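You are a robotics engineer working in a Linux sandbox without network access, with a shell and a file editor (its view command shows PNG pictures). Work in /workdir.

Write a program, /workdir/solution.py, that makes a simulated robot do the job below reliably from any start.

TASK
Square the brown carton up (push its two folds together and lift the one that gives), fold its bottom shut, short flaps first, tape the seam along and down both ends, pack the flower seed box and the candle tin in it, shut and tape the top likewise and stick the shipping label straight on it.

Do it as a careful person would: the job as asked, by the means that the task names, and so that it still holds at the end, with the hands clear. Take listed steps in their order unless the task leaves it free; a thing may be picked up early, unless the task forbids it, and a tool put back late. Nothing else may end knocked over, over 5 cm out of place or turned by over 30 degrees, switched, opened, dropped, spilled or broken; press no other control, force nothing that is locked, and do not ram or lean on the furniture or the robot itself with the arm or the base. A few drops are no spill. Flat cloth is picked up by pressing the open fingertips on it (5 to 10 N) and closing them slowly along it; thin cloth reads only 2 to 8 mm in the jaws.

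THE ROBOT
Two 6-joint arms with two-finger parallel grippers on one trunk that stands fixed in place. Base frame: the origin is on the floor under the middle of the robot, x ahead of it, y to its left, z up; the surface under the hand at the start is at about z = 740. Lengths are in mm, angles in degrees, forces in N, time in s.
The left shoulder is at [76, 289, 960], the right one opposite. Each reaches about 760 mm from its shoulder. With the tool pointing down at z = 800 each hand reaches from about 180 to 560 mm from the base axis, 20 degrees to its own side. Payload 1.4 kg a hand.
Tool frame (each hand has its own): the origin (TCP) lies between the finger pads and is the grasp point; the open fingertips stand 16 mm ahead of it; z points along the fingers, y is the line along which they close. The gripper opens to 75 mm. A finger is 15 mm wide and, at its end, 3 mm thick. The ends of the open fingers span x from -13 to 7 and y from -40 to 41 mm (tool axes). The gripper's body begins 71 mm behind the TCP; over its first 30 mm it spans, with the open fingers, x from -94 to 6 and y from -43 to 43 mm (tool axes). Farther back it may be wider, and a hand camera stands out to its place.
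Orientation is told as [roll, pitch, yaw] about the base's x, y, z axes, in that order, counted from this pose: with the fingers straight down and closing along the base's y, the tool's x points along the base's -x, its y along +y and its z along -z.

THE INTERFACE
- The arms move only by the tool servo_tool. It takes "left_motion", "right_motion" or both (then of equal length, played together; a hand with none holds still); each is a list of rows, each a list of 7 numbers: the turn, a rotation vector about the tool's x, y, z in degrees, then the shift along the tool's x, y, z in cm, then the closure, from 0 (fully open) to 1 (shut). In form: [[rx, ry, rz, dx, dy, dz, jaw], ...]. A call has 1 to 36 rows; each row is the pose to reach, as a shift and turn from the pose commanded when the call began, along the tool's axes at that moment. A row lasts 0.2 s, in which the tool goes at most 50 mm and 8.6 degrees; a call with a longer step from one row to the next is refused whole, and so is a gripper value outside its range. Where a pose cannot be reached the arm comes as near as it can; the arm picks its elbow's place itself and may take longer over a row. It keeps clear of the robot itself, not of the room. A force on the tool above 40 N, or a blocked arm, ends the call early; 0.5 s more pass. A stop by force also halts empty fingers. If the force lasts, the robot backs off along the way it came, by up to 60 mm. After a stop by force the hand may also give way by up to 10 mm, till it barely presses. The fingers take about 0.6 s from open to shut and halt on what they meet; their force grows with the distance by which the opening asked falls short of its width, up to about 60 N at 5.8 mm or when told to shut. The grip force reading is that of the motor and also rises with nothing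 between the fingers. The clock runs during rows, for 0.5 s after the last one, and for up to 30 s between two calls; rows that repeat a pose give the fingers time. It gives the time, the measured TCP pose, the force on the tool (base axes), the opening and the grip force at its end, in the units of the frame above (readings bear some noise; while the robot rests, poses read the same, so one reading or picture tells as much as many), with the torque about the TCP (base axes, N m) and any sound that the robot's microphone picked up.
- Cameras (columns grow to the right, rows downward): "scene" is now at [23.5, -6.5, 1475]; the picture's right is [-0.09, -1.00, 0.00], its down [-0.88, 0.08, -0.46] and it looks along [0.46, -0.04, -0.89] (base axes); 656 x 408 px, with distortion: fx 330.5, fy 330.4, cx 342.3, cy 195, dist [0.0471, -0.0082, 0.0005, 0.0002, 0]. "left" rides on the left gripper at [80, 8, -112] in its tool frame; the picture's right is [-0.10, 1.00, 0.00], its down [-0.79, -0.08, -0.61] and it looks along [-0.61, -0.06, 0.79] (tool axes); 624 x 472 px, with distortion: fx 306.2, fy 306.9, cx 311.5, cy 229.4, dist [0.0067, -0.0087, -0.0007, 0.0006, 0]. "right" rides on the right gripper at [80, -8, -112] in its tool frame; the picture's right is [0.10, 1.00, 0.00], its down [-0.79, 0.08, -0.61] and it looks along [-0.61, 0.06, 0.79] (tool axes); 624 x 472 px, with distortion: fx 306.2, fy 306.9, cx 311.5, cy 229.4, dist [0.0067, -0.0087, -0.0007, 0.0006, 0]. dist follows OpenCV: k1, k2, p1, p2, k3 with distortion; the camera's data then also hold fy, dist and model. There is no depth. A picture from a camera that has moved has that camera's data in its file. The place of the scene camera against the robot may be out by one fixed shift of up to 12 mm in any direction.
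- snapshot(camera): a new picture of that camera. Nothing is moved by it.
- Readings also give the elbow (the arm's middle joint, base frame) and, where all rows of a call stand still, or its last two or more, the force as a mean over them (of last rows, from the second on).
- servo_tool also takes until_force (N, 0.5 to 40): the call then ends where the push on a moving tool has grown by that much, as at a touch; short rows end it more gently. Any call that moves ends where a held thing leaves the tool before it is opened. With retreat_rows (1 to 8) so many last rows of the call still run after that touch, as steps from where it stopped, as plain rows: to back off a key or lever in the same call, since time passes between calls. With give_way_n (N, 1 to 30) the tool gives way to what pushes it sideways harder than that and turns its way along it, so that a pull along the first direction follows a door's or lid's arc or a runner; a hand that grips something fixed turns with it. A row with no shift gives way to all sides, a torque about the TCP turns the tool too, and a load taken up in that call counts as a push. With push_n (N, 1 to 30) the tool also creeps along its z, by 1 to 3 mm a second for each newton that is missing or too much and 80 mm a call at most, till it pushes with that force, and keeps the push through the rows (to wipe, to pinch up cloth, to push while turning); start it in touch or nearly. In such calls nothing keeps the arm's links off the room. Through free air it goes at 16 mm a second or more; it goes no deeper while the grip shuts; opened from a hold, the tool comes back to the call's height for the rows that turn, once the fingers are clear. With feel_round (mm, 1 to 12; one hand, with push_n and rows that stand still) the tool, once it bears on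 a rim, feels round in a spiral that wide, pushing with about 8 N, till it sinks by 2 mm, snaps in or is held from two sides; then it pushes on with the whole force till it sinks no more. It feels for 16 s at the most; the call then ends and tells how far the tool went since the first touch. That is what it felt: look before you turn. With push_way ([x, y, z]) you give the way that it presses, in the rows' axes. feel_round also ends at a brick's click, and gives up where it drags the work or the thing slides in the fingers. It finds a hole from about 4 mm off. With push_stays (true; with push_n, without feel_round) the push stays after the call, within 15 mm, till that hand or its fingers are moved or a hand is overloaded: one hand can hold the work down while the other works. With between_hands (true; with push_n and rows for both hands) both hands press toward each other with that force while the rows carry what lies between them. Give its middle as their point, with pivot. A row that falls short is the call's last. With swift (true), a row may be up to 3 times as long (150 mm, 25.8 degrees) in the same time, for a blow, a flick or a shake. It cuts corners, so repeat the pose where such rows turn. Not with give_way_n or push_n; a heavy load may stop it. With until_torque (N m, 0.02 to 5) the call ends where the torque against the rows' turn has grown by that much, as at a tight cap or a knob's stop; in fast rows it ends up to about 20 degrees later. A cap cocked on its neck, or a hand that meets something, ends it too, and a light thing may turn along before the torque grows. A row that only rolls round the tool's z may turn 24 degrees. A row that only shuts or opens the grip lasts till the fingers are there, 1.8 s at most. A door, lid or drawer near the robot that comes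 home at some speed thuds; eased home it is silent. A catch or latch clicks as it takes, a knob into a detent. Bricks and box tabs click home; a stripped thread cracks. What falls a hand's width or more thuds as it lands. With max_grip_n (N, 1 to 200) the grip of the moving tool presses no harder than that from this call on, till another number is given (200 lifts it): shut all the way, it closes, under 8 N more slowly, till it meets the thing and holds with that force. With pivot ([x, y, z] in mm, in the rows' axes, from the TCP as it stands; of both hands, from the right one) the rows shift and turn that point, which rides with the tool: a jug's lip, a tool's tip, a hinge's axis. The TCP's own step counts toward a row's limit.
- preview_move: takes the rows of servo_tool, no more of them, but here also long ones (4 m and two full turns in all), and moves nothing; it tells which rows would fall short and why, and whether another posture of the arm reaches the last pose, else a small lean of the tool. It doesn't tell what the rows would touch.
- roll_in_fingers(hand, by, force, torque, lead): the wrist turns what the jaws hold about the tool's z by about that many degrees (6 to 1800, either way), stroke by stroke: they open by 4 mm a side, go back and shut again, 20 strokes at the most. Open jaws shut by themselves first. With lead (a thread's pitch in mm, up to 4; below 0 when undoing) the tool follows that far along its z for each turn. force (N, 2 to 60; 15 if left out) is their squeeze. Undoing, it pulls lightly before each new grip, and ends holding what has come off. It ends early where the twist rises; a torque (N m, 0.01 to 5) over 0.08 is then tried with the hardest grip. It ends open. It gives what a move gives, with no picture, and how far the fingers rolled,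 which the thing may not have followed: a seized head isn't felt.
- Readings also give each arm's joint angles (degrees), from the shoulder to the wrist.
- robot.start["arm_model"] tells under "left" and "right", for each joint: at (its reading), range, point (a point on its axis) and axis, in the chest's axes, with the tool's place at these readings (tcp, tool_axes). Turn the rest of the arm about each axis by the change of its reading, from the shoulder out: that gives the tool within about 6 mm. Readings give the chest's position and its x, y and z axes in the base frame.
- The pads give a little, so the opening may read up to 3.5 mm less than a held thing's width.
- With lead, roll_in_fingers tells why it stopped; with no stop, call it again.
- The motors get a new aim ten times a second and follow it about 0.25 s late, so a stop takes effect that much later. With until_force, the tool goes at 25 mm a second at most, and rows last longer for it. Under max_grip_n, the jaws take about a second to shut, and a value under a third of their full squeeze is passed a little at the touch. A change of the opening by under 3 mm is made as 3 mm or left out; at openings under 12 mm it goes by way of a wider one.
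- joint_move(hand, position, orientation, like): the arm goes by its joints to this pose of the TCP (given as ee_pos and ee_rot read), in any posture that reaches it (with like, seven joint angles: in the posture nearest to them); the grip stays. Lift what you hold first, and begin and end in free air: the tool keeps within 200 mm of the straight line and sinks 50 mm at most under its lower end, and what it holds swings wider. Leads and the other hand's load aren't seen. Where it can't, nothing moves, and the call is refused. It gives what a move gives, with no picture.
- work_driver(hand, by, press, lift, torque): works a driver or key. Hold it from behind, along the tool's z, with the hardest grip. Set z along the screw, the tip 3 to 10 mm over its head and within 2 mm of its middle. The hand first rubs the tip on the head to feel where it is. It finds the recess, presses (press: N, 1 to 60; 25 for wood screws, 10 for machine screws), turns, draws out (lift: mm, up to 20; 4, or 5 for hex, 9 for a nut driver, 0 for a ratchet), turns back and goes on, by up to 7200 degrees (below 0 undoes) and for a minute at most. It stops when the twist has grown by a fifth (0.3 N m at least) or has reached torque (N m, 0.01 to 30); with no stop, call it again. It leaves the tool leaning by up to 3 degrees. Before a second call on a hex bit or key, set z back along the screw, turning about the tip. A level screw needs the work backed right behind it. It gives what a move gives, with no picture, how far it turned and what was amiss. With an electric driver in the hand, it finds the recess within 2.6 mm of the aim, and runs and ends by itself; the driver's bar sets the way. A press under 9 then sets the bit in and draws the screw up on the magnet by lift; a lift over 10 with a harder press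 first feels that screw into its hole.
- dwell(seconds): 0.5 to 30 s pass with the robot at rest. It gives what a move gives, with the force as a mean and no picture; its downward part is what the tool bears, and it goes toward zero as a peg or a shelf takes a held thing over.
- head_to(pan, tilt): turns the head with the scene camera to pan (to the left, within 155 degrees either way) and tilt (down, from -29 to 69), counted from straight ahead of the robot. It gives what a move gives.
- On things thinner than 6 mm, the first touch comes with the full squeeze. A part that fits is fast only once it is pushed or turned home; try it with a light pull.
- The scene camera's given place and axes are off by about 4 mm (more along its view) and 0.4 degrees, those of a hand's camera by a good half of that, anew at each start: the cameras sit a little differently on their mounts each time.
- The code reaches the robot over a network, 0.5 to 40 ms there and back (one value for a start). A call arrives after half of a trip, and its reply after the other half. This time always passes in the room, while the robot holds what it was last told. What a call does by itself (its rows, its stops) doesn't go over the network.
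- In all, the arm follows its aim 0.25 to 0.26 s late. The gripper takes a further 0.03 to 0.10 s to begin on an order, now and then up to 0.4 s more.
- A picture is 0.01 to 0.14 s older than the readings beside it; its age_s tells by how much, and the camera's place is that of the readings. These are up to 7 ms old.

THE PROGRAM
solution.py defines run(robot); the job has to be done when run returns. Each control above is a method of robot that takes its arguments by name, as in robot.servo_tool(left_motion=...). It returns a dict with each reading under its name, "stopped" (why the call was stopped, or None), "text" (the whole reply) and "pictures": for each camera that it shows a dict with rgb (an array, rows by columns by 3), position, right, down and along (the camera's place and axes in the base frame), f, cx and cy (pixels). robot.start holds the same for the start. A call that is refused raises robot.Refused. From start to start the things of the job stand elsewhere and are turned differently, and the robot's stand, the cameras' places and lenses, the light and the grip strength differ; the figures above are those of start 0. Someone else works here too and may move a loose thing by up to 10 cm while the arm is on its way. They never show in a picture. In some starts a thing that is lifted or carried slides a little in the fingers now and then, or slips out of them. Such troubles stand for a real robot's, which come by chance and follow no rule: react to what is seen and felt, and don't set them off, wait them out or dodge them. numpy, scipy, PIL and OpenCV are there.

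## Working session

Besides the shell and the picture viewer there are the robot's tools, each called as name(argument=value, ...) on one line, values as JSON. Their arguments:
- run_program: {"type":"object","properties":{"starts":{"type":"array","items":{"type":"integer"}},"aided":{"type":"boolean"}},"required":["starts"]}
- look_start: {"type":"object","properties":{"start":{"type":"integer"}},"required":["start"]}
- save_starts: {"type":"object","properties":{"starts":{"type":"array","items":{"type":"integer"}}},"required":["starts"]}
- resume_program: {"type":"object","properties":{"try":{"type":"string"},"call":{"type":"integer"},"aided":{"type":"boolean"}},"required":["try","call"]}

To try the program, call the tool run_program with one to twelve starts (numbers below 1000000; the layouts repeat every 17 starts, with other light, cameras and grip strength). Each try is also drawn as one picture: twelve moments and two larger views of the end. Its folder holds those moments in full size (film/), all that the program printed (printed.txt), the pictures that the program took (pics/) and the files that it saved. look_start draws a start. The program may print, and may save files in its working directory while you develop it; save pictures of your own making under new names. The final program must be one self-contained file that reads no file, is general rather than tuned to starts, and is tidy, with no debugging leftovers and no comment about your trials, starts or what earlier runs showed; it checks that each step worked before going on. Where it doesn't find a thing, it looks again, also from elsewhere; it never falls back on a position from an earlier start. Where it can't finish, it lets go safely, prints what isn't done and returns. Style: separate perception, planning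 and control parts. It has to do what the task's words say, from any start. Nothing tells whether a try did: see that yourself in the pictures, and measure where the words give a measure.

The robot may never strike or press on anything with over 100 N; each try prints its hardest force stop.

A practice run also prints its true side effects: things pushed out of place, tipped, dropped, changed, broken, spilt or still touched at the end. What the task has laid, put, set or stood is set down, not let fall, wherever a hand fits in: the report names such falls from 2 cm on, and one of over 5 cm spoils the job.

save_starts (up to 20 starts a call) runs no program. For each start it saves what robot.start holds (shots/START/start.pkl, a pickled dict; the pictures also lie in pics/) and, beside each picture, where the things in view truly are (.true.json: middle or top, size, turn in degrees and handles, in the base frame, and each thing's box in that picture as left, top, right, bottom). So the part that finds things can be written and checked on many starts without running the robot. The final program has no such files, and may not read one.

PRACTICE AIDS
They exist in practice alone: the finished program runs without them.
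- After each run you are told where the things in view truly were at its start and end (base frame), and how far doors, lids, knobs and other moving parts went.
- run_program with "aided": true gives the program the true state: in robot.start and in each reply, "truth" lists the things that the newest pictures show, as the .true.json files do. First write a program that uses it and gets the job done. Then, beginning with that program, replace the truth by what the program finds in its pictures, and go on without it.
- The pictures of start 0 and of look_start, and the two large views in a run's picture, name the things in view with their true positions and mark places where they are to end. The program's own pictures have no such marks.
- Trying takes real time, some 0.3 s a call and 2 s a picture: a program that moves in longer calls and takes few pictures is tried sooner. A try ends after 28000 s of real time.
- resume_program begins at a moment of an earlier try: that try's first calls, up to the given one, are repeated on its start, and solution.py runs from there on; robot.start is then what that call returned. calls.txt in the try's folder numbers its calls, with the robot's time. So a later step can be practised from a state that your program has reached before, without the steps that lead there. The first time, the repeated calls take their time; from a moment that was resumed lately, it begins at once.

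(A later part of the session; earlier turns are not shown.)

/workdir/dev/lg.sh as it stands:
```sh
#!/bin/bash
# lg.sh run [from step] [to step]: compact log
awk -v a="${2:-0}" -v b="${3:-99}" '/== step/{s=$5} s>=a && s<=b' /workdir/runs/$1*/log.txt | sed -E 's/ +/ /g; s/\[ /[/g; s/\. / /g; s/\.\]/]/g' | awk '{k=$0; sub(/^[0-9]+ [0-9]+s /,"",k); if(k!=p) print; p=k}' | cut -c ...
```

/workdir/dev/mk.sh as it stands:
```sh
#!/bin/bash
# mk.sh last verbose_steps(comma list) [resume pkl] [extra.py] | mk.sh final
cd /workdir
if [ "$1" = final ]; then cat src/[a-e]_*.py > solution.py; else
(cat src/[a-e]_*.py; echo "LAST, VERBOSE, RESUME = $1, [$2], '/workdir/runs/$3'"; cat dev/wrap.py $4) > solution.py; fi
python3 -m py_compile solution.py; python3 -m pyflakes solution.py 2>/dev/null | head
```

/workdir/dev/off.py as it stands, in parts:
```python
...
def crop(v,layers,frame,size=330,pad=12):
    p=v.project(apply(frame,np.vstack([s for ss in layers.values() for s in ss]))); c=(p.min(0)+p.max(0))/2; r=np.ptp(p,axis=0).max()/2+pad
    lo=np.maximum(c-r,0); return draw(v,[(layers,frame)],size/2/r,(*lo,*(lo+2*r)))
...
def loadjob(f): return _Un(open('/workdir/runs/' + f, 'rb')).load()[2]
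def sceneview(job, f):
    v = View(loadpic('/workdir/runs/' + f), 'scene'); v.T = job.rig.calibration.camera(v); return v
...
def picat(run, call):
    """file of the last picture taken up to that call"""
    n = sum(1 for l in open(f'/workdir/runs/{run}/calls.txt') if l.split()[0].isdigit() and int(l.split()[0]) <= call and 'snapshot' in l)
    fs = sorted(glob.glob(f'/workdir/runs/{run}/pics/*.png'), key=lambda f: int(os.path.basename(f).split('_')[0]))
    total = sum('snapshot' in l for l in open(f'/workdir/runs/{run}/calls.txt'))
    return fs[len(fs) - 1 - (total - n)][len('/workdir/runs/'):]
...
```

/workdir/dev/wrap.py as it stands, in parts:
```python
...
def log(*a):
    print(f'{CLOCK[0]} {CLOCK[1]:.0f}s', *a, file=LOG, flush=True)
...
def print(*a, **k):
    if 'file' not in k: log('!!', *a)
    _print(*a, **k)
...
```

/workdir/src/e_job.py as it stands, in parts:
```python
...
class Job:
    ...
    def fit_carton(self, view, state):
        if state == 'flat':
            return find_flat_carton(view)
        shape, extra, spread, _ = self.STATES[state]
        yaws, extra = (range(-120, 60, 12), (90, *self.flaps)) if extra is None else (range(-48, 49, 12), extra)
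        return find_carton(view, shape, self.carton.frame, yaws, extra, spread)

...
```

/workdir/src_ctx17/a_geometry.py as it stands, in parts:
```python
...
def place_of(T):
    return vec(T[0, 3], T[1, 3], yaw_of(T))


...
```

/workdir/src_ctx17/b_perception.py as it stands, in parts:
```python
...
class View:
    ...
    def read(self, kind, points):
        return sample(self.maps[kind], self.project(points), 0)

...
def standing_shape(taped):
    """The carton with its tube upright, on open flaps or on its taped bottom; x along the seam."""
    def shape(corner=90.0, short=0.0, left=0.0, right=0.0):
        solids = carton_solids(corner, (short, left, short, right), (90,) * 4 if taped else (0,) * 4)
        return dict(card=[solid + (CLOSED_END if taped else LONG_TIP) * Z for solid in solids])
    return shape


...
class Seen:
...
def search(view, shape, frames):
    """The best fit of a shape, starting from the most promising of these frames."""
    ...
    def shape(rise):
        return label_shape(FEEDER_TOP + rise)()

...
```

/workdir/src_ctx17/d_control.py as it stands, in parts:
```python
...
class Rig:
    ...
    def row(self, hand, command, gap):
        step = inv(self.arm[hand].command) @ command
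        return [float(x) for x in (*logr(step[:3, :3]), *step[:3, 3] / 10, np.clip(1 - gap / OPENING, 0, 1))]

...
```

run_program(starts=[158,167,159,160,161,162])

```text
start 158: the program ran to its end; ended at 1397 s after 1452 calls; force stops 0; side effects: none; picture: runs/127_start158/film.png
truly, at the start (base frame, mm): brown carton middle [475.0, -182.0, 742.0], turned -65.0 degrees; flower seed box middle [421.0, 6.0, 760.0], turned 166.0 degrees; brown carton inside top [435.0, -201.0, 818.0], turned -65.0 degrees; candle tin middle [580.0, 129.0, 761.0], turned 157.0 degrees; shipping label middle [657.0, -62.0, 815.0], turned -60.0 degrees; brown carton left bottom flap middle [383.0, -186.0, 748.0], turned to 0.0 degrees (shut 90.0, open 0.0); brown carton front bottom flap middle [395.0, -220.0, 742.0], turned to 0.0 degrees (shut 90.0, open 0.0); brown carton left wall middle [460.0, -150.0, 748.0], turned to 2.0 degrees (shut 90.0, open 0.0); brown carton back bottom flap middle [459.0, -355.0, 751.0], turned to 0.0 degrees (shut 90.0, open 0.0); brown carton back wall middle [539.0, -317.0, 751.0], turned to 178.0 degrees (shut 90.0, open 0.0); brown carton left top flap middle [537.0, -114.0, 748.0], turned to 0.0 degrees (shut 90.0, open 0.0); brown carton front top flap middle [555.0, -144.0, 742.0], turned to 0.0 degrees (shut 90.0, open 0.0); spare tape roll middle [485.0, 255.0, 764.0], turned -90.0 degrees; brown carton back top flap middle [620.0, -279.0, 751.0], turned to 0.0 degrees (shut 90.0, open 0.0); label feeder middle [679.0, -49.0, 777.0], turned -60.0 degrees
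truly, at the end (base frame, mm): brown carton middle [459.0, -7.0, 792.0], turned -172.0 degrees; candle tin middle [427.0, 86.0, 766.0], turned -24.0 degrees; shipping label middle [450.0, 43.0, 845.0], turned -82.0 degrees; brown carton right top flap middle [372.0, 60.0, 839.0], turned to 90.0 degrees (shut 90.0, open 0.0); brown carton back top flap middle [436.0, 106.0, 843.0], turned to 90.2 degrees (shut 90.0, open 0.0); brown carton back wall middle [431.0, 144.0, 792.0], turned to 92.6 degrees (shut 90.0, open 0.0); brown carton right wall middle [334.0, 53.0, 792.0], turned to 87.4 degrees (shut 90.0, open 0.0); spare tape roll middle [485.0, 255.0, 764.0], turned -90.0 degrees; brown carton front top flap middle [454.0, 31.0, 843.0], turned to 90.3 degrees (shut 90.0, open 0.0); brown carton left top flap middle [518.0, 77.0, 839.0], turned to 90.0 degrees (shut 90.0, open 0.0)
truly, parts that move: brown carton left bottom flap turns from 90 (shut) to 0 (open) degrees: 0 at the start, 0 to 141.9 on the way, 89.7 at the end; brown carton front bottom flap turns from 90 (shut) to 0 (open) degrees: 0 at the start, -1.6 to 90.3 on the way, 90 at the end; brown carton left wall turns from 90 (shut) to 0 (open) degrees: 2 at the start, 2 to 135 on the way, 87.4 at the end; brown carton back bottom flap turns from 90 (shut) to 0 (open) degrees: 0 at the start, -13.7 to 90.3 on the way, 90.1 at the end; brown carton back wall turns from 90 (shut) to 0 (open) degrees: 178 at the start, 45 to 178 on the way, 92.6 at the end; brown carton left top flap turns from 90 (shut) to 0 (open) degrees: 0 at the start, 0 to 148 on the way, 90 at the end; brown carton front top flap turns from 90 (shut) to 0 (open) degrees: 0 at the start, -2.7 to 90.3 on the way, 90.3 at the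 end; brown carton back top flap turns from 90 (shut) to 0 (open) degrees: 0 at the start, -0.8 to 90.3 on the way, 90.2 at the end
[0:0] [1:6] [2:53] [3:53] trouble: the flower seed box has been moved
[4:117] [5:156] [6:180] [7:225] [8:276] [9:298] [10:458] trouble: the tape gun has been moved
[11:700] [12:764] [13:811] [14:855] [15:1119] trouble: the tape gun has been moved
[16:1321] end [1452, 1396.5]

start 167: the program ran to its end; ended at 1325 s after 1368 calls; force stops 0; side effects: none; picture: runs/127_start167/film.png
truly, at the start (base frame, mm): flower seed box middle [502.0, 65.0, 760.0], turned -51.0 degrees; brown carton inside top [506.0, -318.0, 818.0], turned -115.0 degrees; candle tin middle [425.0, -84.0, 761.0], turned -43.0 degrees; shipping label middle [657.0, 19.0, 815.0], turned -95.0 degrees; brown carton front bottom flap middle [466.0, -300.0, 742.0], turned to 0.0 degrees (shut 90.0, open 0.0); brown carton left bottom flap middle [484.0, -270.0, 748.0], turned to 0.0 degrees (shut 90.0, open 0.0); brown carton back bottom flap middle [404.0, -436.0, 751.0], turned to 0.0 degrees (shut 90.0, open 0.0); brown carton right bottom flap middle [393.0, -470.0, 744.0], turned to -0.0 degrees (shut 90.0, open 0.0); brown carton left wall middle [561.0, -305.0, 748.0], turned to 2.0 degrees (shut 90.0, open 0.0); brown carton back wall middle [484.0, -473.0, 751.0], turned to 178.0 degrees (shut 90.0, open 0.0); spare tape roll middle [485.0, 255.0, 764.0], turned -90.0 degrees; brown carton left top flap middle [639.0, -340.0, 748.0], turned to 0.0 degrees (shut 90.0, open 0.0); brown carton front top flap middle [628.0, -374.0, 742.0], turned to 0.0 degrees (shut 90.0, open 0.0); brown carton back top flap middle [565.0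, -510.0, 751.0], turned to 0.0 degrees (shut 90.0, open 0.0); label feeder middle [683.0, 17.0, 777.0], turned -95.0 degrees
truly, at the end (base frame, mm): brown carton middle [451.0, -243.0, 792.0], turned -167.0 degrees; shipping label middle [425.0, -138.0, 845.0], turned -77.0 degrees; spare tape roll middle [485.0, 255.0, 764.0], turned -90.0 degrees; brown carton right wall middle [322.0, -193.0, 792.0], turned to 87.4 degrees (shut 90.0, open 0.0); brown carton right top flap middle [359.0, -183.0, 839.0], turned to 90.0 degrees (shut 90.0, open 0.0); brown carton front top flap middle [443.0, -206.0, 843.0], turned to 90.2 degrees (shut 90.0, open 0.0)
truly, parts that move: brown carton front bottom flap turns from 90 (shut) to 0 (open) degrees: 0 at the start, -1.5 to 90.3 on the way, 90 at the end; brown carton left bottom flap turns from 90 (shut) to 0 (open) degrees: 0 at the start, 0 to 144.4 on the way, 89.7 at the end; brown carton back bottom flap turns from 90 (shut) to 0 (open) degrees: 0 at the start, -11 to 90.3 on the way, 90 at the end; brown carton right bottom flap turns from 90 (shut) to 0 (open) degrees: -0 at the start, -0 to 146.1 on the way, 89.8 at the end; brown carton left wall turns from 90 (shut) to 0 (open) degrees: 2 at the start, 2 to 135 on the way, 87.4 at the end; brown carton back wall turns from 90 (shut) to 0 (open) degrees: 178 at the start, 45 to 178 on the way, 92.6 at the end; brown carton left top flap turns from 90 (shut) to 0 (open) degrees: 0 at the start, 0 to 144.6 on the way, 90 at the end; brown carton front top flap turns from 90 (shut) to 0 (open) degrees: 0 at the start, -0.5 to 90.3 on the way, 90.2 at the end
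[0:0] [1:6] [2:52] [3:52] [4:92] [5:133] [6:177] [7:222] [8:275] [9:301] [10:483] [11:694] [12:762] [13:804] trouble: the candle tin has been moved
[14:905] [15:1067] [16:1239] end [1368, 1325.0]

start 159: the program ran to its end; ended at 1148 s after 1181 calls; force stops 0; side effects: none; picture: runs/127_start159/film.png
truly, at the start (base frame, mm): brown carton middle [407.0, -192.0, 742.0], turned -107.0 degrees; flower seed box middle [256.0, -60.0, 760.0], turned -85.0 degrees; brown carton inside top [365.0, -178.0, 818.0], turned -107.0 degrees; candle tin middle [313.0, 134.0, 761.0], turned 113.0 degrees; shipping label middle [433.0, 127.0, 815.0], turned -54.0 degrees; brown carton left bottom flap middle [337.0, -133.0, 748.0], turned to 0.0 degrees (shut 90.0, open 0.0); brown carton front bottom flap middle [322.0, -165.0, 742.0], turned to 0.0 degrees (shut 90.0, open 0.0); brown carton left wall middle [418.0, -158.0, 748.0], turned to 2.0 degrees (shut 90.0, open 0.0); brown carton back bottom flap middle [278.0, -308.0, 751.0], turned to 0.0 degrees (shut 90.0, open 0.0); brown carton left top flap middle [499.0, -183.0, 748.0], turned to 0.0 degrees (shut 90.0, open 0.0); brown carton back wall middle [363.0, -335.0, 751.0], turned to 178.0 degrees (shut 90.0, open 0.0); brown carton front top flap middle [492.0, -218.0, 742.0], turned to 0.0 degrees (shut 90.0, open 0.0); brown carton back top flap middle [448.0, -361.0, 751.0], turned to 0.0 degrees (shut 90.0, open 0.0); label feeder middle [454.0, 143.0, 777.0], turned -54.0 degrees; spare tape roll middle [385.0, 305.0, 764.0], turned -90.0 degrees; leaflet middle [711.0, -185.0, 873.0], turned -95.0 degrees
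truly, at the end (base frame, mm): brown carton middle [450.0, -185.0, 792.0], turned -167.0 degrees; shipping label middle [427.0, -82.0, 845.0], turned -77.0 degrees; spare tape roll middle [385.0, 305.0, 764.0], turned -90.0 degrees; label feeder middle [454.0, 143.0, 777.0], turned -54.0 degrees; green tape gun middle [500.0, -528.0, 769.0], turned 11.0 degrees; brown carton back wall middle [409.0, -37.0, 792.0], turned to 92.6 degrees (shut 90.0, open 0.0); spare printer roll middle [605.0, 275.0, 780.0], turned -90.0 degrees; brown carton right wall middle [320.0, -136.0, 792.0], turned to 87.4 degrees (shut 90.0, open 0.0); spare tape roll middle [465.0, -805.0, 764.0], turned -90.0 degrees; brown carton right top flap middle [357.0, -126.0, 839.0], turned to 90.0 degrees (shut 90.0, open 0.0)
truly, parts that move: brown carton left bottom flap turns from 90 (shut) to 0 (open) degrees: 0 at the start, 0 to 146.6 on the way, 89.7 at the end; brown carton front bottom flap turns from 90 (shut) to 0 (open) degrees: 0 at the start, -1.4 to 90.3 on the way, 90 at the end; brown carton left wall turns from 90 (shut) to 0 (open) degrees: 2 at the start, 2 to 135 on the way, 87.4 at the end; brown carton back bottom flap turns from 90 (shut) to 0 (open) degrees: 0 at the start, -10.7 to 90.3 on the way, 90 at the end; brown carton left top flap turns from 90 (shut) to 0 (open) degrees: 0 at the start, 0 to 147 on the way, 90 at the end; brown carton back wall turns from 90 (shut) to 0 (open) degrees: 178 at the start, 45 to 178 on the way, 92.6 at the end; brown carton front top flap turns from 90 (shut) to 0 (open) degrees: 0 at the start, -2.5 to 90.3 on the way, 90.2 at the end; brown carton back top flap turns from 90 (shut) to 0 (open) degrees: 0 at the start, -0.9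 to 90.3 on the way, 90.3 at the end
[0:0] [1:6] [2:52] [3:52] [4:97] [5:97] [6:123] [7:169] [8:222] [9:242] [10:430] [11:600] [12:666] [13:711] [14:753] [15:895] [16:1074] end [1181, 1147.7]

start 160: the program ran to its end; ended at 1181 s after 1200 calls; force stops 0; side effects: none; picture: runs/127_start160/film.png
truly, at the start (base frame, mm): brown carton middle [439.0, -166.0, 742.0], turned -104.0 degrees; flower seed box middle [393.0, 54.0, 760.0], turned -5.0 degrees; brown carton inside top [396.0, -155.0, 818.0], turned -104.0 degrees; candle tin middle [365.0, 161.0, 761.0], turned 73.0 degrees; shipping label middle [621.0, 59.0, 815.0], turned -82.0 degrees; brown carton left bottom flap middle [365.0, -111.0, 748.0], turned to 0.0 degrees (shut 90.0, open 0.0); brown carton front bottom flap middle [353.0, -144.0, 742.0], turned to 0.0 degrees (shut 90.0, open 0.0); brown carton back bottom flap middle [315.0, -289.0, 751.0], turned to 0.0 degrees (shut 90.0, open 0.0); brown carton left wall middle [447.0, -132.0, 748.0], turned to 2.0 degrees (shut 90.0, open 0.0); brown carton back wall middle [401.0, -311.0, 751.0], turned to 178.0 degrees (shut 90.0, open 0.0); brown carton left top flap middle [530.0, -153.0, 748.0], turned to 0.0 degrees (shut 90.0, open 0.0); brown carton front top flap middle [525.0, -188.0, 742.0], turned to 0.0 degrees (shut 90.0, open 0.0); brown carton back top flap middle [487.0, -333.0, 751.0], turned to 0.0 degrees (shut 90.0, open 0.0); spare tape roll middle [435.0, 305.0, 764.0], turned -90.0 degrees
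truly, at the end (base frame, mm): brown carton middle [460.0, -182.0, 792.0], turned -166.0 degrees; candle tin middle [420.0, -94.0, 766.0], turned -103.0 degrees; shipping label middle [452.0, -133.0, 845.0], turned -75.0 degrees; spare tape roll middle [435.0, 305.0, 764.0], turned -90.0 degrees; green tape gun middle [524.0, -647.0, 769.0], turned -7.0 degrees; brown carton back wall middle [417.0, -34.0, 792.0], turned to 92.6 degrees (shut 90.0, open 0.0)
truly, parts that move: brown carton left bottom flap turns from 90 (shut) to 0 (open) degrees: 0 at the start, 0 to 144.8 on the way, 89.7 at the end; brown carton front bottom flap turns from 90 (shut) to 0 (open) degrees: 0 at the start, -0.9 to 90.3 on the way, 90 at the end; brown carton back bottom flap turns from 90 (shut) to 0 (open) degrees: 0 at the start, -13.2 to 90.3 on the way, 90 at the end; brown carton left wall turns from 90 (shut) to 0 (open) degrees: 2 at the start, 2 to 135 on the way, 87.4 at the end; brown carton back wall turns from 90 (shut) to 0 (open) degrees: 178 at the start, 45 to 178 on the way, 92.6 at the end; brown carton left top flap turns from 90 (shut) to 0 (open) degrees: 0 at the start, 0 to 146.5 on the way, 90 at the end; brown carton front top flap turns from 90 (shut) to 0 (open) degrees: 0 at the start, -2.9 to 90.3 on the way, 90.3 at the end; brown carton back top flap turns from 90 (shut) to 0 (open) degrees: 0 at the start, -1 to 90.3 on the way, 90.2 at the end
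[0:0] [1:6] [2:52] [3:52] [4:86] [5:86] [6:110] [7:157] [8:210] [9:236] [10:412] [11:588] [12:652] [13:694] [14:738] [15:910] [16:1087] end [1200, 1181.3]

start 161: the program ran to its end; ended at 799 s after 786 calls; force stops 0; side effects: none; picture: runs/127_start161/film.png
truly, at the start (base frame, mm): brown carton middle [419.0, -165.0, 742.0], turned -86.0 degrees; flower seed box middle [402.0, 94.0, 760.0], turned 97.0 degrees; brown carton inside top [374.0, -168.0, 818.0], turned -86.0 degrees; candle tin middle [395.0, 254.0, 761.0], turned -19.0 degrees; shipping label middle [572.0, 125.0, 815.0], turned -81.0 degrees; brown carton left bottom flap middle [332.0, -136.0, 748.0], turned to 0.0 degrees (shut 90.0, open 0.0); brown carton front bottom flap middle [330.0, -171.0, 742.0], turned to 0.0 degrees (shut 90.0, open 0.0); brown carton left wall middle [417.0, -130.0, 748.0], turned to 2.0 degrees (shut 90.0, open 0.0); spare tape roll middle [435.0, 355.0, 764.0], turned -90.0 degrees; brown carton back bottom flap middle [340.0, -321.0, 751.0], turned to 0.0 degrees (shut 90.0, open 0.0); brown carton back wall middle [429.0, -315.0, 751.0], turned to 178.0 degrees (shut 90.0, open 0.0); brown carton left top flap middle [501.0, -124.0, 748.0], turned to 0.0 degrees (shut 90.0, open 0.0); brown carton front top flap middle [508.0, -159.0, 742.0], turned to 0.0 degrees (shut 90.0, open 0.0); brown carton back top flap middle [517.0, -309.0, 751.0], turned to 0.0 degrees (shut 90.0, open 0.0)
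truly, at the end (base frame, mm): brown carton middle [465.0, -63.0, 866.0], turned 167.0 degrees; flower seed box middle [321.0, 157.0, 760.0], turned 180.0 degrees; brown carton inside top [448.0, -137.0, 911.0], turned 167.0 degrees; candle tin middle [395.0, 254.0, 761.0], turned -19.0 degrees; shipping label middle [572.0, 125.0, 815.0], turned -81.0 degrees; spare tape roll middle [435.0, 355.0, 764.0], turned -90.0 degrees; green tape gun middle [502.0, -597.0, 769.0], turned 3.0 degrees; brown carton back wall middle [426.0, -211.0, 866.0], turned to 91.5 degrees (shut 90.0, open 0.0); brown carton back bottom flap middle [433.0, -181.0, 940.0], turned to 53.3 degrees (shut 90.0, open 0.0); brown carton front bottom flap middle [467.0, -54.0, 954.0], turned to -13.5 degrees (shut 90.0, open 0.0); brown carton back top flap middle [427.0, -211.0, 778.0], turned to 0.6 degrees (shut 90.0, open 0.0); brown carton right bottom flap middle [374.0, -121.0, 914.0], turned to 88.4 degrees (shut 90.0, open 0.0); brown carton right wall middle [337.0, -111.0, 866.0], turned to 88.5 degrees (shut 90.0, open 0.0)
truly, parts that move: brown carton left bottom flap turns from 90 (shut) to 0 (open) degrees: 0 at the start, 0 to 143.3 on the way, 86.9 at the end; brown carton front bottom flap turns from 90 (shut) to 0 (open) degrees: 0 at the start, -27.5 to 8.3 on the way, -13.5 at the end; brown carton left wall turns from 90 (shut) to 0 (open) degrees: 2 at the start, 2 to 135 on the way, 88.5 at the end; brown carton back bottom flap turns from 90 (shut) to 0 (open) degrees: 0 at the start, -11.7 to 90.3 on the way, 53.3 at the end; brown carton back wall turns from 90 (shut) to 0 (open) degrees: 178 at the start, 45 to 178 on the way, 91.5 at the end; brown carton left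 top flap turns from 90 (shut) to 0 (open) degrees: 0 at the start, 0 to 0 on the way, 0 at the end; brown carton front top flap turns from 90 (shut) to 0 (open) degrees: 0 at the start, -1.4 to 5 on the way, 1.2 at the end; brown carton back top flap turns from 90 (shut) to 0 (open) degrees: 0 at the start, -3 to 10.3 on the way, 0.6 at the end
[0:0] [1:6] [2:53] [3:53] [4:92] [5:92] [6:118] [7:165] [8:218] [9:242] [10:504] trouble: the tape does not stick
trouble: the carton has been moved
trouble: the carton has been moved
trouble: the carton has been moved
trouble: the carton has been moved
not done: tape the bottom

start 162: the program ran to its end; ended at 1248 s after 1278 calls; force stops 0; side effects: none; picture: runs/127_start162/film.png
truly, at the start (base frame, mm): flower seed box middle [461.0, -54.0, 760.0], turned 169.0 degrees; brown carton inside top [438.0, -253.0, 818.0], turned -89.0 degrees; candle tin middle [391.0, 61.0, 761.0], turned -118.0 degrees; shipping label middle [595.0, 63.0, 815.0], turned -113.0 degrees; brown carton left bottom flap middle [397.0, -219.0, 748.0], turned to 0.0 degrees (shut 90.0, open 0.0); brown carton front bottom flap middle [394.0, -254.0, 742.0], turned to 0.0 degrees (shut 90.0, open 0.0); brown carton left wall middle [482.0, -217.0, 748.0], turned to 2.0 degrees (shut 90.0, open 0.0); brown carton back bottom flap middle [396.0, -404.0, 751.0], turned to 0.0 degrees (shut 90.0, open 0.0); brown carton back wall middle [484.0, -402.0, 751.0], turned to 178.0 degrees (shut 90.0, open 0.0); brown carton left top flap middle [567.0, -216.0, 748.0], turned to 0.0 degrees (shut 90.0, open 0.0); brown carton front top flap middle [571.0, -251.0, 742.0], turned to 0.0 degrees (shut 90.0, open 0.0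); spare tape roll middle [485.0, 255.0, 764.0], turned -90.0 degrees; brown carton back top flap middle [573.0, -401.0, 751.0], turned to 0.0 degrees (shut 90.0, open 0.0); label feeder middle [619.0, 53.0, 777.0], turned -113.0 degrees
truly, at the end (base frame, mm): brown carton middle [457.0, -182.0, 792.0], turned -167.0 degrees; shipping label middle [432.0, -83.0, 845.0], turned -79.0 degrees; spare tape roll middle [485.0, 255.0, 764.0], turned -90.0 degrees; green tape gun middle [546.0, -578.0, 769.0], turned 7.0 degrees; brown carton back wall middle [417.0, -33.0, 792.0], turned to 92.5 degrees (shut 90.0, open 0.0); brown carton right wall middle [328.0, -132.0, 792.0], turned to 87.5 degrees (shut 90.0, open 0.0)
truly, parts that move: brown carton left bottom flap turns from 90 (shut) to 0 (open) degrees: 0 at the start, 0 to 146.1 on the way, 89.7 at the end; brown carton front bottom flap turns from 90 (shut) to 0 (open) degrees: 0 at the start, -0.5 to 90.3 on the way, 90 at the end; brown carton left wall turns from 90 (shut) to 0 (open) degrees: 2 at the start, 2 to 135 on the way, 87.5 at the end; brown carton back bottom flap turns from 90 (shut) to 0 (open) degrees: 0 at the start, -13.5 to 90.3 on the way, 90 at the end; brown carton back wall turns from 90 (shut) to 0 (open) degrees: 178 at the start, 45 to 178 on the way, 92.5 at the end; brown carton left top flap turns from 90 (shut) to 0 (open) degrees: 0 at the start, 0 to 150.3 on the way, 91.2 at the end; brown carton front top flap turns from 90 (shut) to 0 (open) degrees: 0 at the start, -1.8 to 90.4 on the way, 90.3 at the end; brown carton back top flap turns from 90 (shut) to 0 (open) degrees: 0 at the start, -7.6 to 90.3 on the way, 90.3 at the end
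[0:0] [1:6] [2:51] [3:51] [4:84] trouble: the candle tin has been moved
[5:143] [6:167] [7:213] [8:266] [9:290] [10:462] [11:642] [12:708] [13:748] [14:794] [15:940] trouble: stopped in row 24 (right hand): the held thing left the tool
[16:1167] end [1278, 1247.8]
```

```bash
cd /workdir && cat > dev/tape.py <<'EOF'
import glob,re,sys
for f in sorted(glob.glob(f'/workdir/runs/{sys.argv[1]}*/log.txt')):
    step=None; rows={}
    for l in open(f):
        m=re.search(r'== step (\d+)',l)
        if m: step=int(m[1])
        m=re.search(r' roll (-?\d+) (\S+) \[\s*(-?\d+)\.\s+(-?\d+)\.\s+(-?\d+)\.\s*\] ?(\w*)',l)
        if m: rows.setdefault(step,[]).append([round(float(x)) for x in m.groups()[:5]]+[m[6]])
    for s,r in rows.items():
        far=[x for x in r if x[0]>120]; wall=[x for x in far if x[0]==125]; top=[x for x in r if x[1]==9]; near=[x for x in r if x[0]==-123]
        if not top: print(f.split('/')[-2][9:], s, 'no top'); continue
        print(f.split('/')[-2][9:], s, 'wall', wall[-1][2], wall[-1][4], [x[4] for x in far if 'r' in x[5]], '| top z', top[1][4], top[-1][4], 'n', sum(x[5].count('r') for x in top), [x[2] for x in top if 'r' in x[5]][-2:], 'end', top[-1][2], '| near', near[2][2] if near else None, [x[4] for x in near if 'r' in x[5]])
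EOF
python3 dev/tape.py 127
```

```text
158 10 wall 128 -14 [-66, -50, -31] | top z -1 -1 n 11 [-64, -78] end -97 | near -110 [-17, -31, -49]
158 15 wall 128 -24 [-59, -49, -24] | top z 0 0 n 11 [-64, -89] end -89 | near -116 [-26, -31, -51, -60]
159 10 wall 123 -18 [-54, -39, -18] | top z 6 3 n 11 [-69, -94] end -94 | near -118 [-19, -48]
159 15 wall 124 -14 [-63, -54, -39, -14] | top z 8 5 n 11 [-69, -95] end -95 | near -119 [-25, -52, -60]
160 10 wall 126 -24 [-61, -48, -24] | top z 1 -1 n 11 [-67, -80] end -103 | near -112 [-19, -42, -57]
160 15 wall 128 -27 [-62, -56, -48, -27] | top z 2 -1 n 12 [-74, -88] end -88 | near -114 [-24, -49, -66]
161 10 no top
162 10 wall 127 -20 [-49, -36, -20] | top z 10 10 n 11 [-77, -90] end -90 | near -114 [-8, -22, -39]
162 15 wall 128 -20 [-62, -53, -41, -20] | top z 9 9 n 11 [-74, -87] end -87 | near -118 [-18, -24, -44, -53]
167 10 wall 126 -22 [-61, -48, -22] | top z 3 2 n 11 [-65, -90] end -90 | near -115 [-22, -33, -50]
167 15 wall 126 -21 [-60, -57, -41, -21] | top z 6 4 n 12 [-75, -90] end -90 | near -117 [-18, -37, -53, -61]
```

```bash
cd /workdir; dev/mk.sh final; dev/lg.sh 127_start161 9 10 | grep -v 'held_up\| roll ' | cut -c1-150 | head -62; grep -n "    def fold_short" -A112 src/e_job.py | cut -d- -f2-
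```

```text
242 335s == step 9 fold the bottom shut
242 335s find carton [408.1 -114.6 -88.7] [88 2 5 -1] q0.89
249 348s refit q0.82 d0
269 357s insist 4N -3/-1,3,1 5N -1/-3,-2,-3
273 359s insist 4N 2/0,-2,-1 6N 2/-2,3,1
275 360s insist 4N 1/0,1,-2 6N 1/-2,1,0
277 362s insist 4N -0/0,2,-1 6N -2/-2,1,2
285 366s insist 3N -4/1,1,4 2N -7/2,2,7
291 370s insist 3N -1/1,-2,0 2N 0/3,1,-1
297 374s insist 3N -1/-1,-1,-1 3N 3/0,-2,-2
305 378s insist 4N 3/-1,2,-3 7N 5/-1,-4,-4
315 409s find carton [406.2 -116.4 -88.6] [87 85 3 -2] q0.92
324 420s refit q0.90 d1
328 425s grip right 3.1 17.6 0,-1,0
337 439s find carton [432.9 -129.7 0.4] [89 89 -3 3] q0.84
344 450s refit q0.81 d2
364 460s insist 6N -1/-1,-3,-4
370 463s insist 9N 1/-2,1,0
378 467s insist 11N 1/2,13,10
386 471s insist 12N 4/2,13,2
394 475s insist 12N 19/-6,9,-18
403 488s find carton [435.4 -125.7 1.4] [90 87 -0 60] q0.84
410 500s refit q0.80 d1
430 510s insist 4N -4/4,-2,4
432 511s insist 3N -2/3,0,2
434 512s insist 2N 2/3,0,-2
442 516s insist 4N 5/-2,-2,-6
450 521s insist 6N 2/-4,1,-2
462 528s insist 0N -18/6,20,0
470 532s insist -0N -9/3,11,0
478 536s insist 1N 2/2,3,-5
486 541s insist 4N 5/-4,1,-6
494 545s insist 7N 4/-4,1,-4
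504 563s find carton [428.4 -173.7 1.2] [88 82 61 29] q0.80
504 563s == step 10 tape the bottom
504 563s find carton [428.6 -174 1 ] [88 82 61 30] q0.80
504 563s find tape gun [505.4 -600 2.3] [] q0.74
513 572s refit q0.79 d1
528 587s find carton [436.9 -151.1 0.5] [89 82 78 45] q0.79
528 587s find tape gun [505.5 -600.3 1.9] [] q0.74
538 594s refit q0.75 d10
538 594s approach right tape gun [515.4 -599.1 2.1]
548 603s grip right 22.0 18.2 -1,2,-2
550 605s grip right 21.8 56.7 -1,2,-2
569 627s refit q0.65 d25
569 627s roller off [0.9 -5.9 2.4]
570 627s refit q0.79 d0
684 692s !! trouble: the tape does not stick
715 728s find carton [413 -66.9 -22 ] [91 83 91 51] q0.74
715 728s tape length -217
715 728s find tape gun [499.2 -599.7 4 ] [] q0.74
724 736s refit q0.74 d1
739 750s find carton [447.3 -131.5 -9.2] [88 85 89 75] q0.65
739 750s tape length -217
739 750s find tape gun [499.5 -599.8 3.8] [] q0.75
744 755s refit q0.66 d19
744 755s !! trouble: the carton has been moved
751 762s find carton [446.7 -134.1 -10.6] [89 85 85 75] q0.69
751 762s tape length -217
751 762s find tape gun [499.3 -600 3.9] [] q0.74
754 767s refit q0.68 d32
754 767s !! trouble: the carton has been moved
```

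View /workdir/runs/127_start161/film.png

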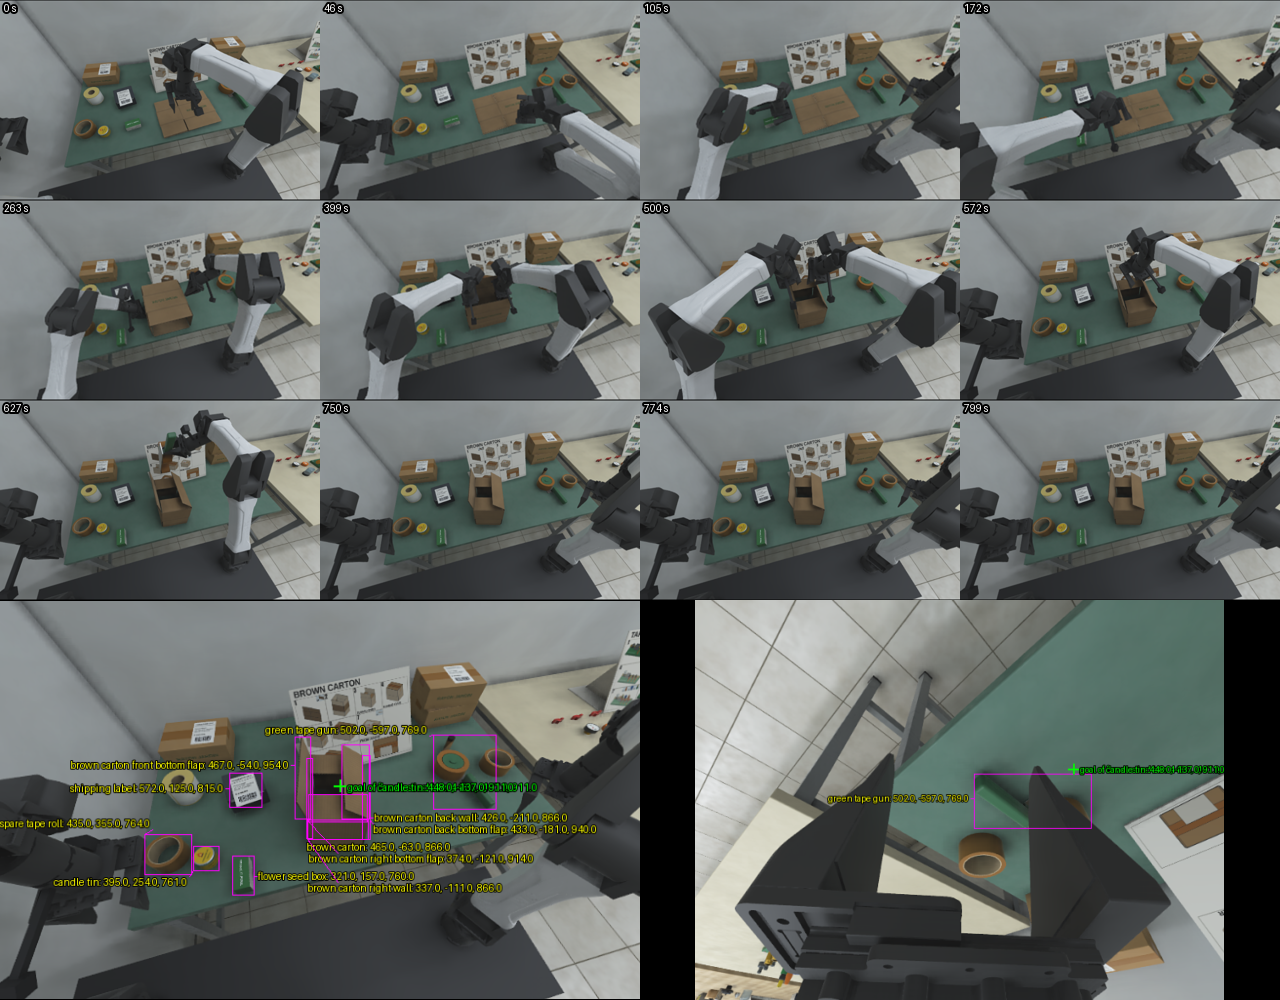

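```bash
cd /workdir && grep -n "    def fold\|    def placed_for_tape\|    def slide" src/e_job.py; sed -n "$(grep -n '    def fold_long' src/e_job.py | cut -d: -f1),+78p" src/e_job.py; grep -n "^class Folding" -A52 src/c_planning.py | cut -d- -f2-; grep -n "^def standing_shape" -A14 src/b_perception.py | cut -d- -f2-; grep -n "    def insist" -A16 src/d_control.py | cut -d- -f2-
```

```text
648:    def slide(self, goal):
688:    def fold(self, short, upright, leans):
712:    def fold_end(self, upright):
817:    def placed_for_tape(self, upright):
305:class Folding:
    """Two facing flaps and a finger's pad at each; the frame's y runs across their hinges.

    A hand's role is to push its flap over, to back the carton at the foot of its flap, or to hold its flap down.
    """

    def __init__(self, carton, short, upright, leans=(0, 0)):
        self.short, self.leans, self.roles = short, dict(zip(HANDS, leans)), dict.fromkeys(HANDS, 'push')
        self.frame = facing(carton @ spin(90 if short else 0), 0)
        self.half = 110.0 if short else 75.0
        self.hinge = (CLOSED_END if upright else LONG_TIP) + (SHORT_HINGE if short else LONG_HINGE)
        self.marks = (0, 20, 35, 50, 65, *((90, 115, 140, 158) if short else (88,)))

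    def angle(self, hand, mark):
        """A flap that leans to begin with keeps ahead of the mark."""
        return mark + np.interp(mark, (0, self.marks[-1]), (self.leans[hand], 0))

    def touch(self, hand, mark):
        """The flap's angle, the pad's distance from the hinge, the hand's outward lean and pitch, and the jaws' opening."""
        if self.roles[hand] == 'back':
            return self.leans[hand] + 2 * min(mark, 0), 25, 12, 58, 42
        if self.roles[hand] == 'hold':
            return 89, 43, 33, 71, 10
        angle = self.angle(hand, mark)
        lean = np.interp(angle, (0, 80, 110, 150), (12, 28, 25, 3))
        if self.short:
            return angle, np.interp(angle, (35, 75), (54, 48)), lean, 70, np.interp(angle, (90, 125), (42, 10))
        return angle, np.interp(angle, (35, 80), (58, 45)), lean, 58, np.interp(angle, (68, 105), (42, 10))

    def gap(self, hand, mark):
        return self.touch(hand, mark)[-1]

    def at(self, hand, mark):
        side, (angle, radius, lean, pitch, gap) = SIDE[hand], self.touch(hand, mark)
        s, c = sincos(angle)
        across = self.half - radius * s + 4 * c - np.interp(angle, (90, 150), (0, 3))
        return pad(self.frame, (-8, side * across, self.hinge + radius * c + 4 * s), rx(-side * lean) @ dipped(0, pitch), side * gap / 2)

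    def way(self, hand, mark):
        return self.frame[:3, :3] @ rx(SIDE[hand] * self.angle(hand, mark)) @ (-SIDE[hand] * Y)

    def balanced(self, pushes):
        """Adds the push with which a hand that backs or holds keeps the carton in place."""
        against = -sum(pushes.values()) @ self.frame[:3, 1] * self.frame[:3, 1]
        helping = dict(back=0.85 * against, hold=0.75 * against - 12 * Z)
        return {hand: pushes[hand] if hand in pushes else helping[role] for hand, role in self.roles.items()}

    def ready(self, hand):
        return shift(0, 0, 35) @ self.at(hand, -15)

    def key_poses(self, hand):
        return [self.ready(hand)] + [self.at(hand, mark) for mark in np.linspace(-12, self.marks[-1], 6)]

150:def standing_shape(taped):
    """The carton with its tube upright, on open flaps or on its taped bottom; x along the seam."""
    def shape(corner=90.0, short=0.0, left=0.0, right=0.0):
        solids = carton_solids(corner, (short, left, short, right), (90,) * 4 if taped else (0,) * 4)
        return dict(card=[solid + (CLOSED_END if taped else LONG_TIP) * Z for solid in solids])
    return shape


def tumbled_shape():
    """The carton on an end wall, its open top toward -x; the frame lies under that wall's middle."""
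    middle = pose((0, 0, (LONG + CARD) / 2), np.column_stack([Z, Y, -X]))
    return dict(card=[apply(middle, solid) for solid in carton_solids(90, (0,) * 4, (90,) * 4)])


def box_shape():
239:    def insist(self, ways, most, balanced=dict):
        """Pushes harder along these ways till the hands are at their goals."""
        for _ in range(3):
            if max(np.linalg.norm(self.arm[hand].lag) for hand in ways) > 4:
                self.press(2, **balanced({hand: self.arm[hand].needed_push(way, most) for hand, way in ways.items()}))

    def jaws(self, hand, gap, rows=4, **options):
        self.arm[hand].gripping = False
        self.send({hand: [self.arm[hand].command] * rows}, {hand: [gap] * rows}, **options)

    def grip(self, hand, force):
        self.jaws(hand, 0, 7, max_grip_n=force)
        self.arm[hand].gripping = True
        return self.arm[hand].width

sed: -e expression #1, char 1: unknown command: ','
```

```bash
cd /workdir && sed -n '7,20p;44,49p' dev/off.py; grep -n "^class Match" -A72 src/b_perception.py | cut -d- -f2-
```

```text
def draw(v,items,zoom=1,box=None):
    im=cv2.resize(v.rgb,None,fx=zoom,fy=zoom,interpolation=cv2.INTER_CUBIC)
    for layers,frame in items:
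        for kind,solids in layers.items():
            m=np.zeros(im.shape[:2],np.uint8)
            for s in solids: cv2.fillConvexPoly(m,cv2.convexHull((((v.project(apply(frame,s))+.5)*zoom-.5)*16).astype(np.int32)),1,shift=4)
            im[(m-cv2.erode(m,np.ones((3,3),np.uint8),borderValue=1))>0]=dict(card=(255,0,0),thing=(0,0,255),green=(255,255,0)).get(kind,(255,0,255))
    if box is not None: im=im[int(box[1]*zoom):int(box[3]*zoom),int(box[0]*zoom):int(box[2]*zoom)]
    return im.copy()
def crop(v,layers,frame,size=330,pad=12):
    p=v.project(apply(frame,np.vstack([s for ss in layers.values() for s in ss]))); c=(p.min(0)+p.max(0))/2; r=np.ptp(p,axis=0).max()/2+pad
    lo=np.maximum(c-r,0); return draw(v,[(layers,frame)],size/2/r,(*lo,*(lo+2*r)))
class _Un(pickle.Unpickler):
    def persistent_load(s, n): return None if n in ('robot', 'None') else globals()[n]
def picat(run, call):
    """file of the last picture taken up to that call"""
    n = sum(1 for l in open(f'/workdir/runs/{run}/calls.txt') if l.split()[0].isdigit() and int(l.split()[0]) <= call and 'snapshot' in l)
    fs = sorted(glob.glob(f'/workdir/runs/{run}/pics/*.png'), key=lambda f: int(os.path.basename(f).split('_')[0]))
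    total = sum('snapshot' in l for l in open(f'/workdir/runs/{run}/calls.txt'))
    return fs[len(fs) - 1 - (total - n)][len('/workdir/runs/'):]
199:class Match:
    """Scores a shape against a part of a picture."""

    def __init__(self, view, shape, frame, margin):
        self.view = view
        layers = shape()
        points = apply(frame, np.vstack([solid for solids in layers.values() for solid in solids]))
        px = view.project(np.vstack([points + margin * d for d in (X, -X, Y, -Y)]))
        size = vec(*view.warm.shape[::-1])
        self.low = np.clip(px.min(0), 0, size - 8)
        span = np.clip(px.max(0), self.low + 7, size - 1) - self.low
        self.zoom = min(4.0, 420 / span.max())
        warp = np.c_[self.zoom * np.eye(2), -self.zoom * self.low]
        size = tuple(int(n) for n in span * self.zoom)
        self.maps = {kind: cv2.warpAffine(view.maps[kind], warp, size) for kind in layers}

    def masks(self, layers, frame):
        for kind, solids in layers.items():
            mask = np.zeros(self.maps[kind].shape, np.uint8)
            px = (self.view.project(apply(frame, np.vstack(solids))) - self.low) * self.zoom * 16
            for outline in np.split(px.clip(-1e6, 1e6).astype(np.int32), np.cumsum([len(s) for s in solids[:-1]])):
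                cv2.fillConvexPoly(mask, cv2.convexHull(outline), 1, shift=4)
            yield self.maps[kind], mask

    def score(self, layers, frame):
        return sum(cv2.mean(image, mask)[0] * cv2.countNonZero(mask) for image, mask in self.masks(layers, frame))

    def share_seen(self, layers, frame):
        image, mask = next(self.masks(layers, frame))
        return np.count_nonzero(image[mask > 0]) / max(cv2.countNonZero(mask), 1)

    def quality(self, layers, frame):
        """Near 1 where the shape's first layer is filled and the picture shows no more of that kind round it."""
        inside, rims = [], []
        for image, mask in self.masks(layers, frame):
            rim = cv2.dilate(mask, np.ones((15, 15), np.uint8)) - cv2.dilate(mask, np.ones((5, 5), np.uint8))
            seen = (image != 0).astype(np.uint8)
            enough = cv2.countNonZero(mask & seen) > 0.3 * max(cv2.countNonZero(mask), 50)
            inside.append(cv2.mean(image, mask & seen)[0] if enough else -1)
            rims.append(cv2.mean(image, rim & seen)[0])
        return 0.5 * inside[0] + 0.2 * np.mean(inside) - 0.3 * rims[0]


class Seen:
    """A shape as it was found: its frame, its other parameters, how well it fits and how many pixels it explains."""

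    def __init__(self, frame, extra, quality, pixels=0.0):
        self.frame, self.extra, self.quality, self.pixels = frame, extra, quality, pixels


def refine(view, shape, frame, extra=(), spread=(), margin=40.0):
    """Fits a shape's place on the table, and its other parameters, from a guess nearby."""
    start, scale = np.r_[0.0, 0.0, 0.0, extra], np.r_[8.0, 8.0, 5.0, spread]
    match = Match(view, lambda: shape(*extra), frame, margin)
    fixed = shape(*extra)
    weight = 0.001 * max(match.score(fixed, frame), 1.0)

    def state(y):
        x = start + y * scale
        return shape(*x[3:]) if len(extra) else fixed, frame @ pose((x[0], x[1], 0), rz(x[2]))

    y = np.zeros(len(start))
    for width in (1.5, -0.5):
        y = minimize(lambda y: weight * (y[3:] @ y[3:]) - match.score(*state(y)), y, method='Nelder-Mead',
                     options=dict(initial_simplex=y + np.vstack([0 * y, width * np.eye(len(y))]),
                                  xatol=0.03, fatol=np.inf, maxfev=60 * len(y))).x
    return Seen(state(y)[1], (start + y * scale)[3:], match.quality(*state(y)), match.score(*state(y)) / match.zoom ** 2)


def probes(solids):
    """Points spread through convex solids."""
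    points = []
    for solid in solids:
```

```bash
cd /workdir && sed -n '688,742p;817,828p' src/e_job.py; grep -n "STANDING" src/*.py | cut -c1-170; cat > tmp/t.py <<'EOF'
exec(open('dev/off.py').read())
run='127_start161'; job = loadjob(run+'/state10.pkl'); shape = standing_shape(False); ims=[]
for call in (403, 504, 528, 715):
    v = sceneview(job, picat(run, call)); row=[]
    for flaps in ((88,55,55),(88,0,55),(88,55,0),(88,0,0)):
        job.flaps = flaps; r = job.fit_carton(v, 'inverted')
        print(call, flaps, place_of(r.frame).round(), np.round(r.extra), round(r.quality, 2), round(r.pixels))
        row.append(cv2.resize(crop(v, shape(*r.extra), r.frame), (280, 280)))
    ims.append(np.vstack(row[:2]))
cv2.imwrite('tmp/s.png', np.hstack(ims)[..., ::-1])
EOF
python3 tmp/t.py
```

```text
    def fold(self, short, upright, leans):
        """Folds the short flaps together or the long ones in turn, and holds them a while, as the creases set slowly.

        Tells whether it did, and how far the flaps should lean now.
        """
        rig = self.rig
        fold, plain = Folding(self.carton.frame, short, upright, leans), Folding(self.carton.frame, short, upright)
        for hand in HANDS[::-1]:
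            self.go(hand, fold.ready(hand), fold.gap(hand, -15))
        rig.settle(*HANDS, tries=1)
        self.confirm()
        rig.move({hand: fold.at(hand, -12) for hand in HANDS})
        rig.settle(*HANDS)
        second, first = sorted(HANDS, key=fold.leans.get)
        for roles in [{}] if short else [{second: 'back'}, {first: 'hold', second: 'push'}]:
            stuck = self.bend(fold, **roles)
            if stuck is not None:
                return False, [max(0.6 * (fold.touch(hand, stuck)[0] - 8), fold.leans[hand]) for hand in HANDS]
        rig.dwell(20 if short else 6)
        rig.play({hand: [plain.at(hand, mark) for mark in np.linspace(fold.marks[-1], 70, 9)[1:]] for hand in HANDS},
                 dict.fromkeys(HANDS, 10), dict.fromkeys(HANDS, 0 * Z))
        rig.move({hand: plain.ready(hand) for hand in HANDS}, 20)
        return True, (70, 70) if short else (48, 48)

    def fold_end(self, upright):
        self.observe('upright' if upright else 'inverted')
        places = self.places
        across, along = (places.top_across, places.top_along) if upright else (places.bottom_across, places.bottom_along)
        if min(self.flaps) > 45 and min(self.leans) > 25:
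            self.short_leans, self.strips = (0, 0), 0
            return True
        if not self.flaps[0]:
            if self.relocate(across):
                done, self.short_leans = self.fold(True, upright, np.minimum(self.short_leans, 70))
                self.flaps = (88 * done, 0, 0)
        elif self.relocate(along):
            _, leans = self.fold(False, upright, self.leans)
            self.flaps = (88, *leans) if max(leans) > 10 else (0, 0, 0)
        return False

    def gun_stop(self):
        """The place beside the carton where the gun is turned upright and level again."""
        return on_table(390, self.carton.frame[1, 3] - 250, 0)

    def gun_ease(self, frames):
        lifted = shift(0, 0, 35) @ np.array(frames) @ GUN_GRIP
        return comfort(self.rig.right, lifted, GUN_IN_HAND, [*self.tall, *self.carton_blocks(), *BODY])

    def gun_way(self):
        """Hand poses that carry the gun level and low from its place toward the carton."""
        frames = np.array([self.gun_home, *line(self.gun_home, self.gun_stop(), 12, 2)])
        ease = self.gun_ease(frames)
        return list(shift(0, 0, 35) @ frames[:1 + np.argmax(np.r_[ease[1:] < min(ease[0], 6) - 1, True])] @ self.holding['right'][1])

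    def handy_near(self, gun):
    def placed_for_tape(self, upright):
        """Tells whether the carton stands where the gun has room behind it; if not, slides it there."""
        place = self.places.top_along if upright else self.places.bottom_along
        behind = [taping_key_poses(facing(frame, 0), upright)['right'][:2] for frame in (self.carton.frame, place)]
        here, there = comfort(self.rig.right, np.array(behind), GUN_IN_HAND, self.fixtures()).min(1)
        return self.relocate(place, 32 if here > min(there, 5) - 4 else 10)

    def tape_end(self, upright):
        self.observe('upright' if upright else 'inverted')
        carton, empty = facing(self.carton.frame, 0), self.overview()
        laid = tape_length(empty, carton, SHUT_TOP[upright]) if self.strips and np.mean(self.carton.extra[2:]) > 70 else 0
        if not self.fetch_gun():
src/c_planning.py:363:            for (side, lean), heading, pitch in product(zip((1, -1), leans), (0, 180), (60, 70, 80, 90)) if lean <= STANDING]
src/c_planning.py:366:STANDING = 20.0
src/e_job.py:624:        self.slide(goal) if min(self.leans) > STANDING else self.lead(goal)
403 (88, 55, 55) [ 435. -125.    1.] [90. 84. 99. 61.] 0.81 4607
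403 (88, 0, 55) [ 435. -125.    1.] [90. 87.  0. 62.] 0.84 4749
403 (88, 55, 0) [ 435. -125.    1.] [90. 84. 97. 22.] 0.79 4554
403 (88, 0, 0) [ 435. -125.    1.] [91. 87.  1. 23.] 0.83 4698
504 (88, 55, 55) [ 429. -174.    1.] [89. 84. 61. 76.] 0.8 4781
504 (88, 0, 55) [ 429. -174.    2.] [ 89.  87. -12.  76.] 0.82 4876
504 (88, 55, 0) [ 429. -174.    1.] [89. 82. 62. 30.] 0.8 4799
504 (88, 0, 0) [ 429. -174.    1.] [ 88.  87. -12.  30.] 0.83 4891
528 (88, 55, 55) [ 437. -151.    1.] [89. 83. 79. 72.] 0.79 4987
528 (88, 0, 55) [ 438. -152.    0.] [ 90.  87. -13.  74.] 0.86 5179
528 (88, 55, 0) [ 437. -151.    1.] [88. 80. 78. 42.] 0.8 4972
528 (88, 0, 0) [ 438. -152.    0.] [ 90.  87. -13.  20.] 0.83 5098
715 (88, 55, 55) [413. -66. -23.] [92. 51. 89. 51.] 0.73 5930
715 (88, 0, 55) [412. -69. -21.] [ 91.  81. -12.  52.] 0.88 7015
715 (88, 55, 0) [420. -44.  -8.] [ 81.  79.  41. -18.] 0.69 6222
715 (88, 0, 0) [412. -69. -21.] [ 91.  76. -12.  49.] 0.87 7009
```

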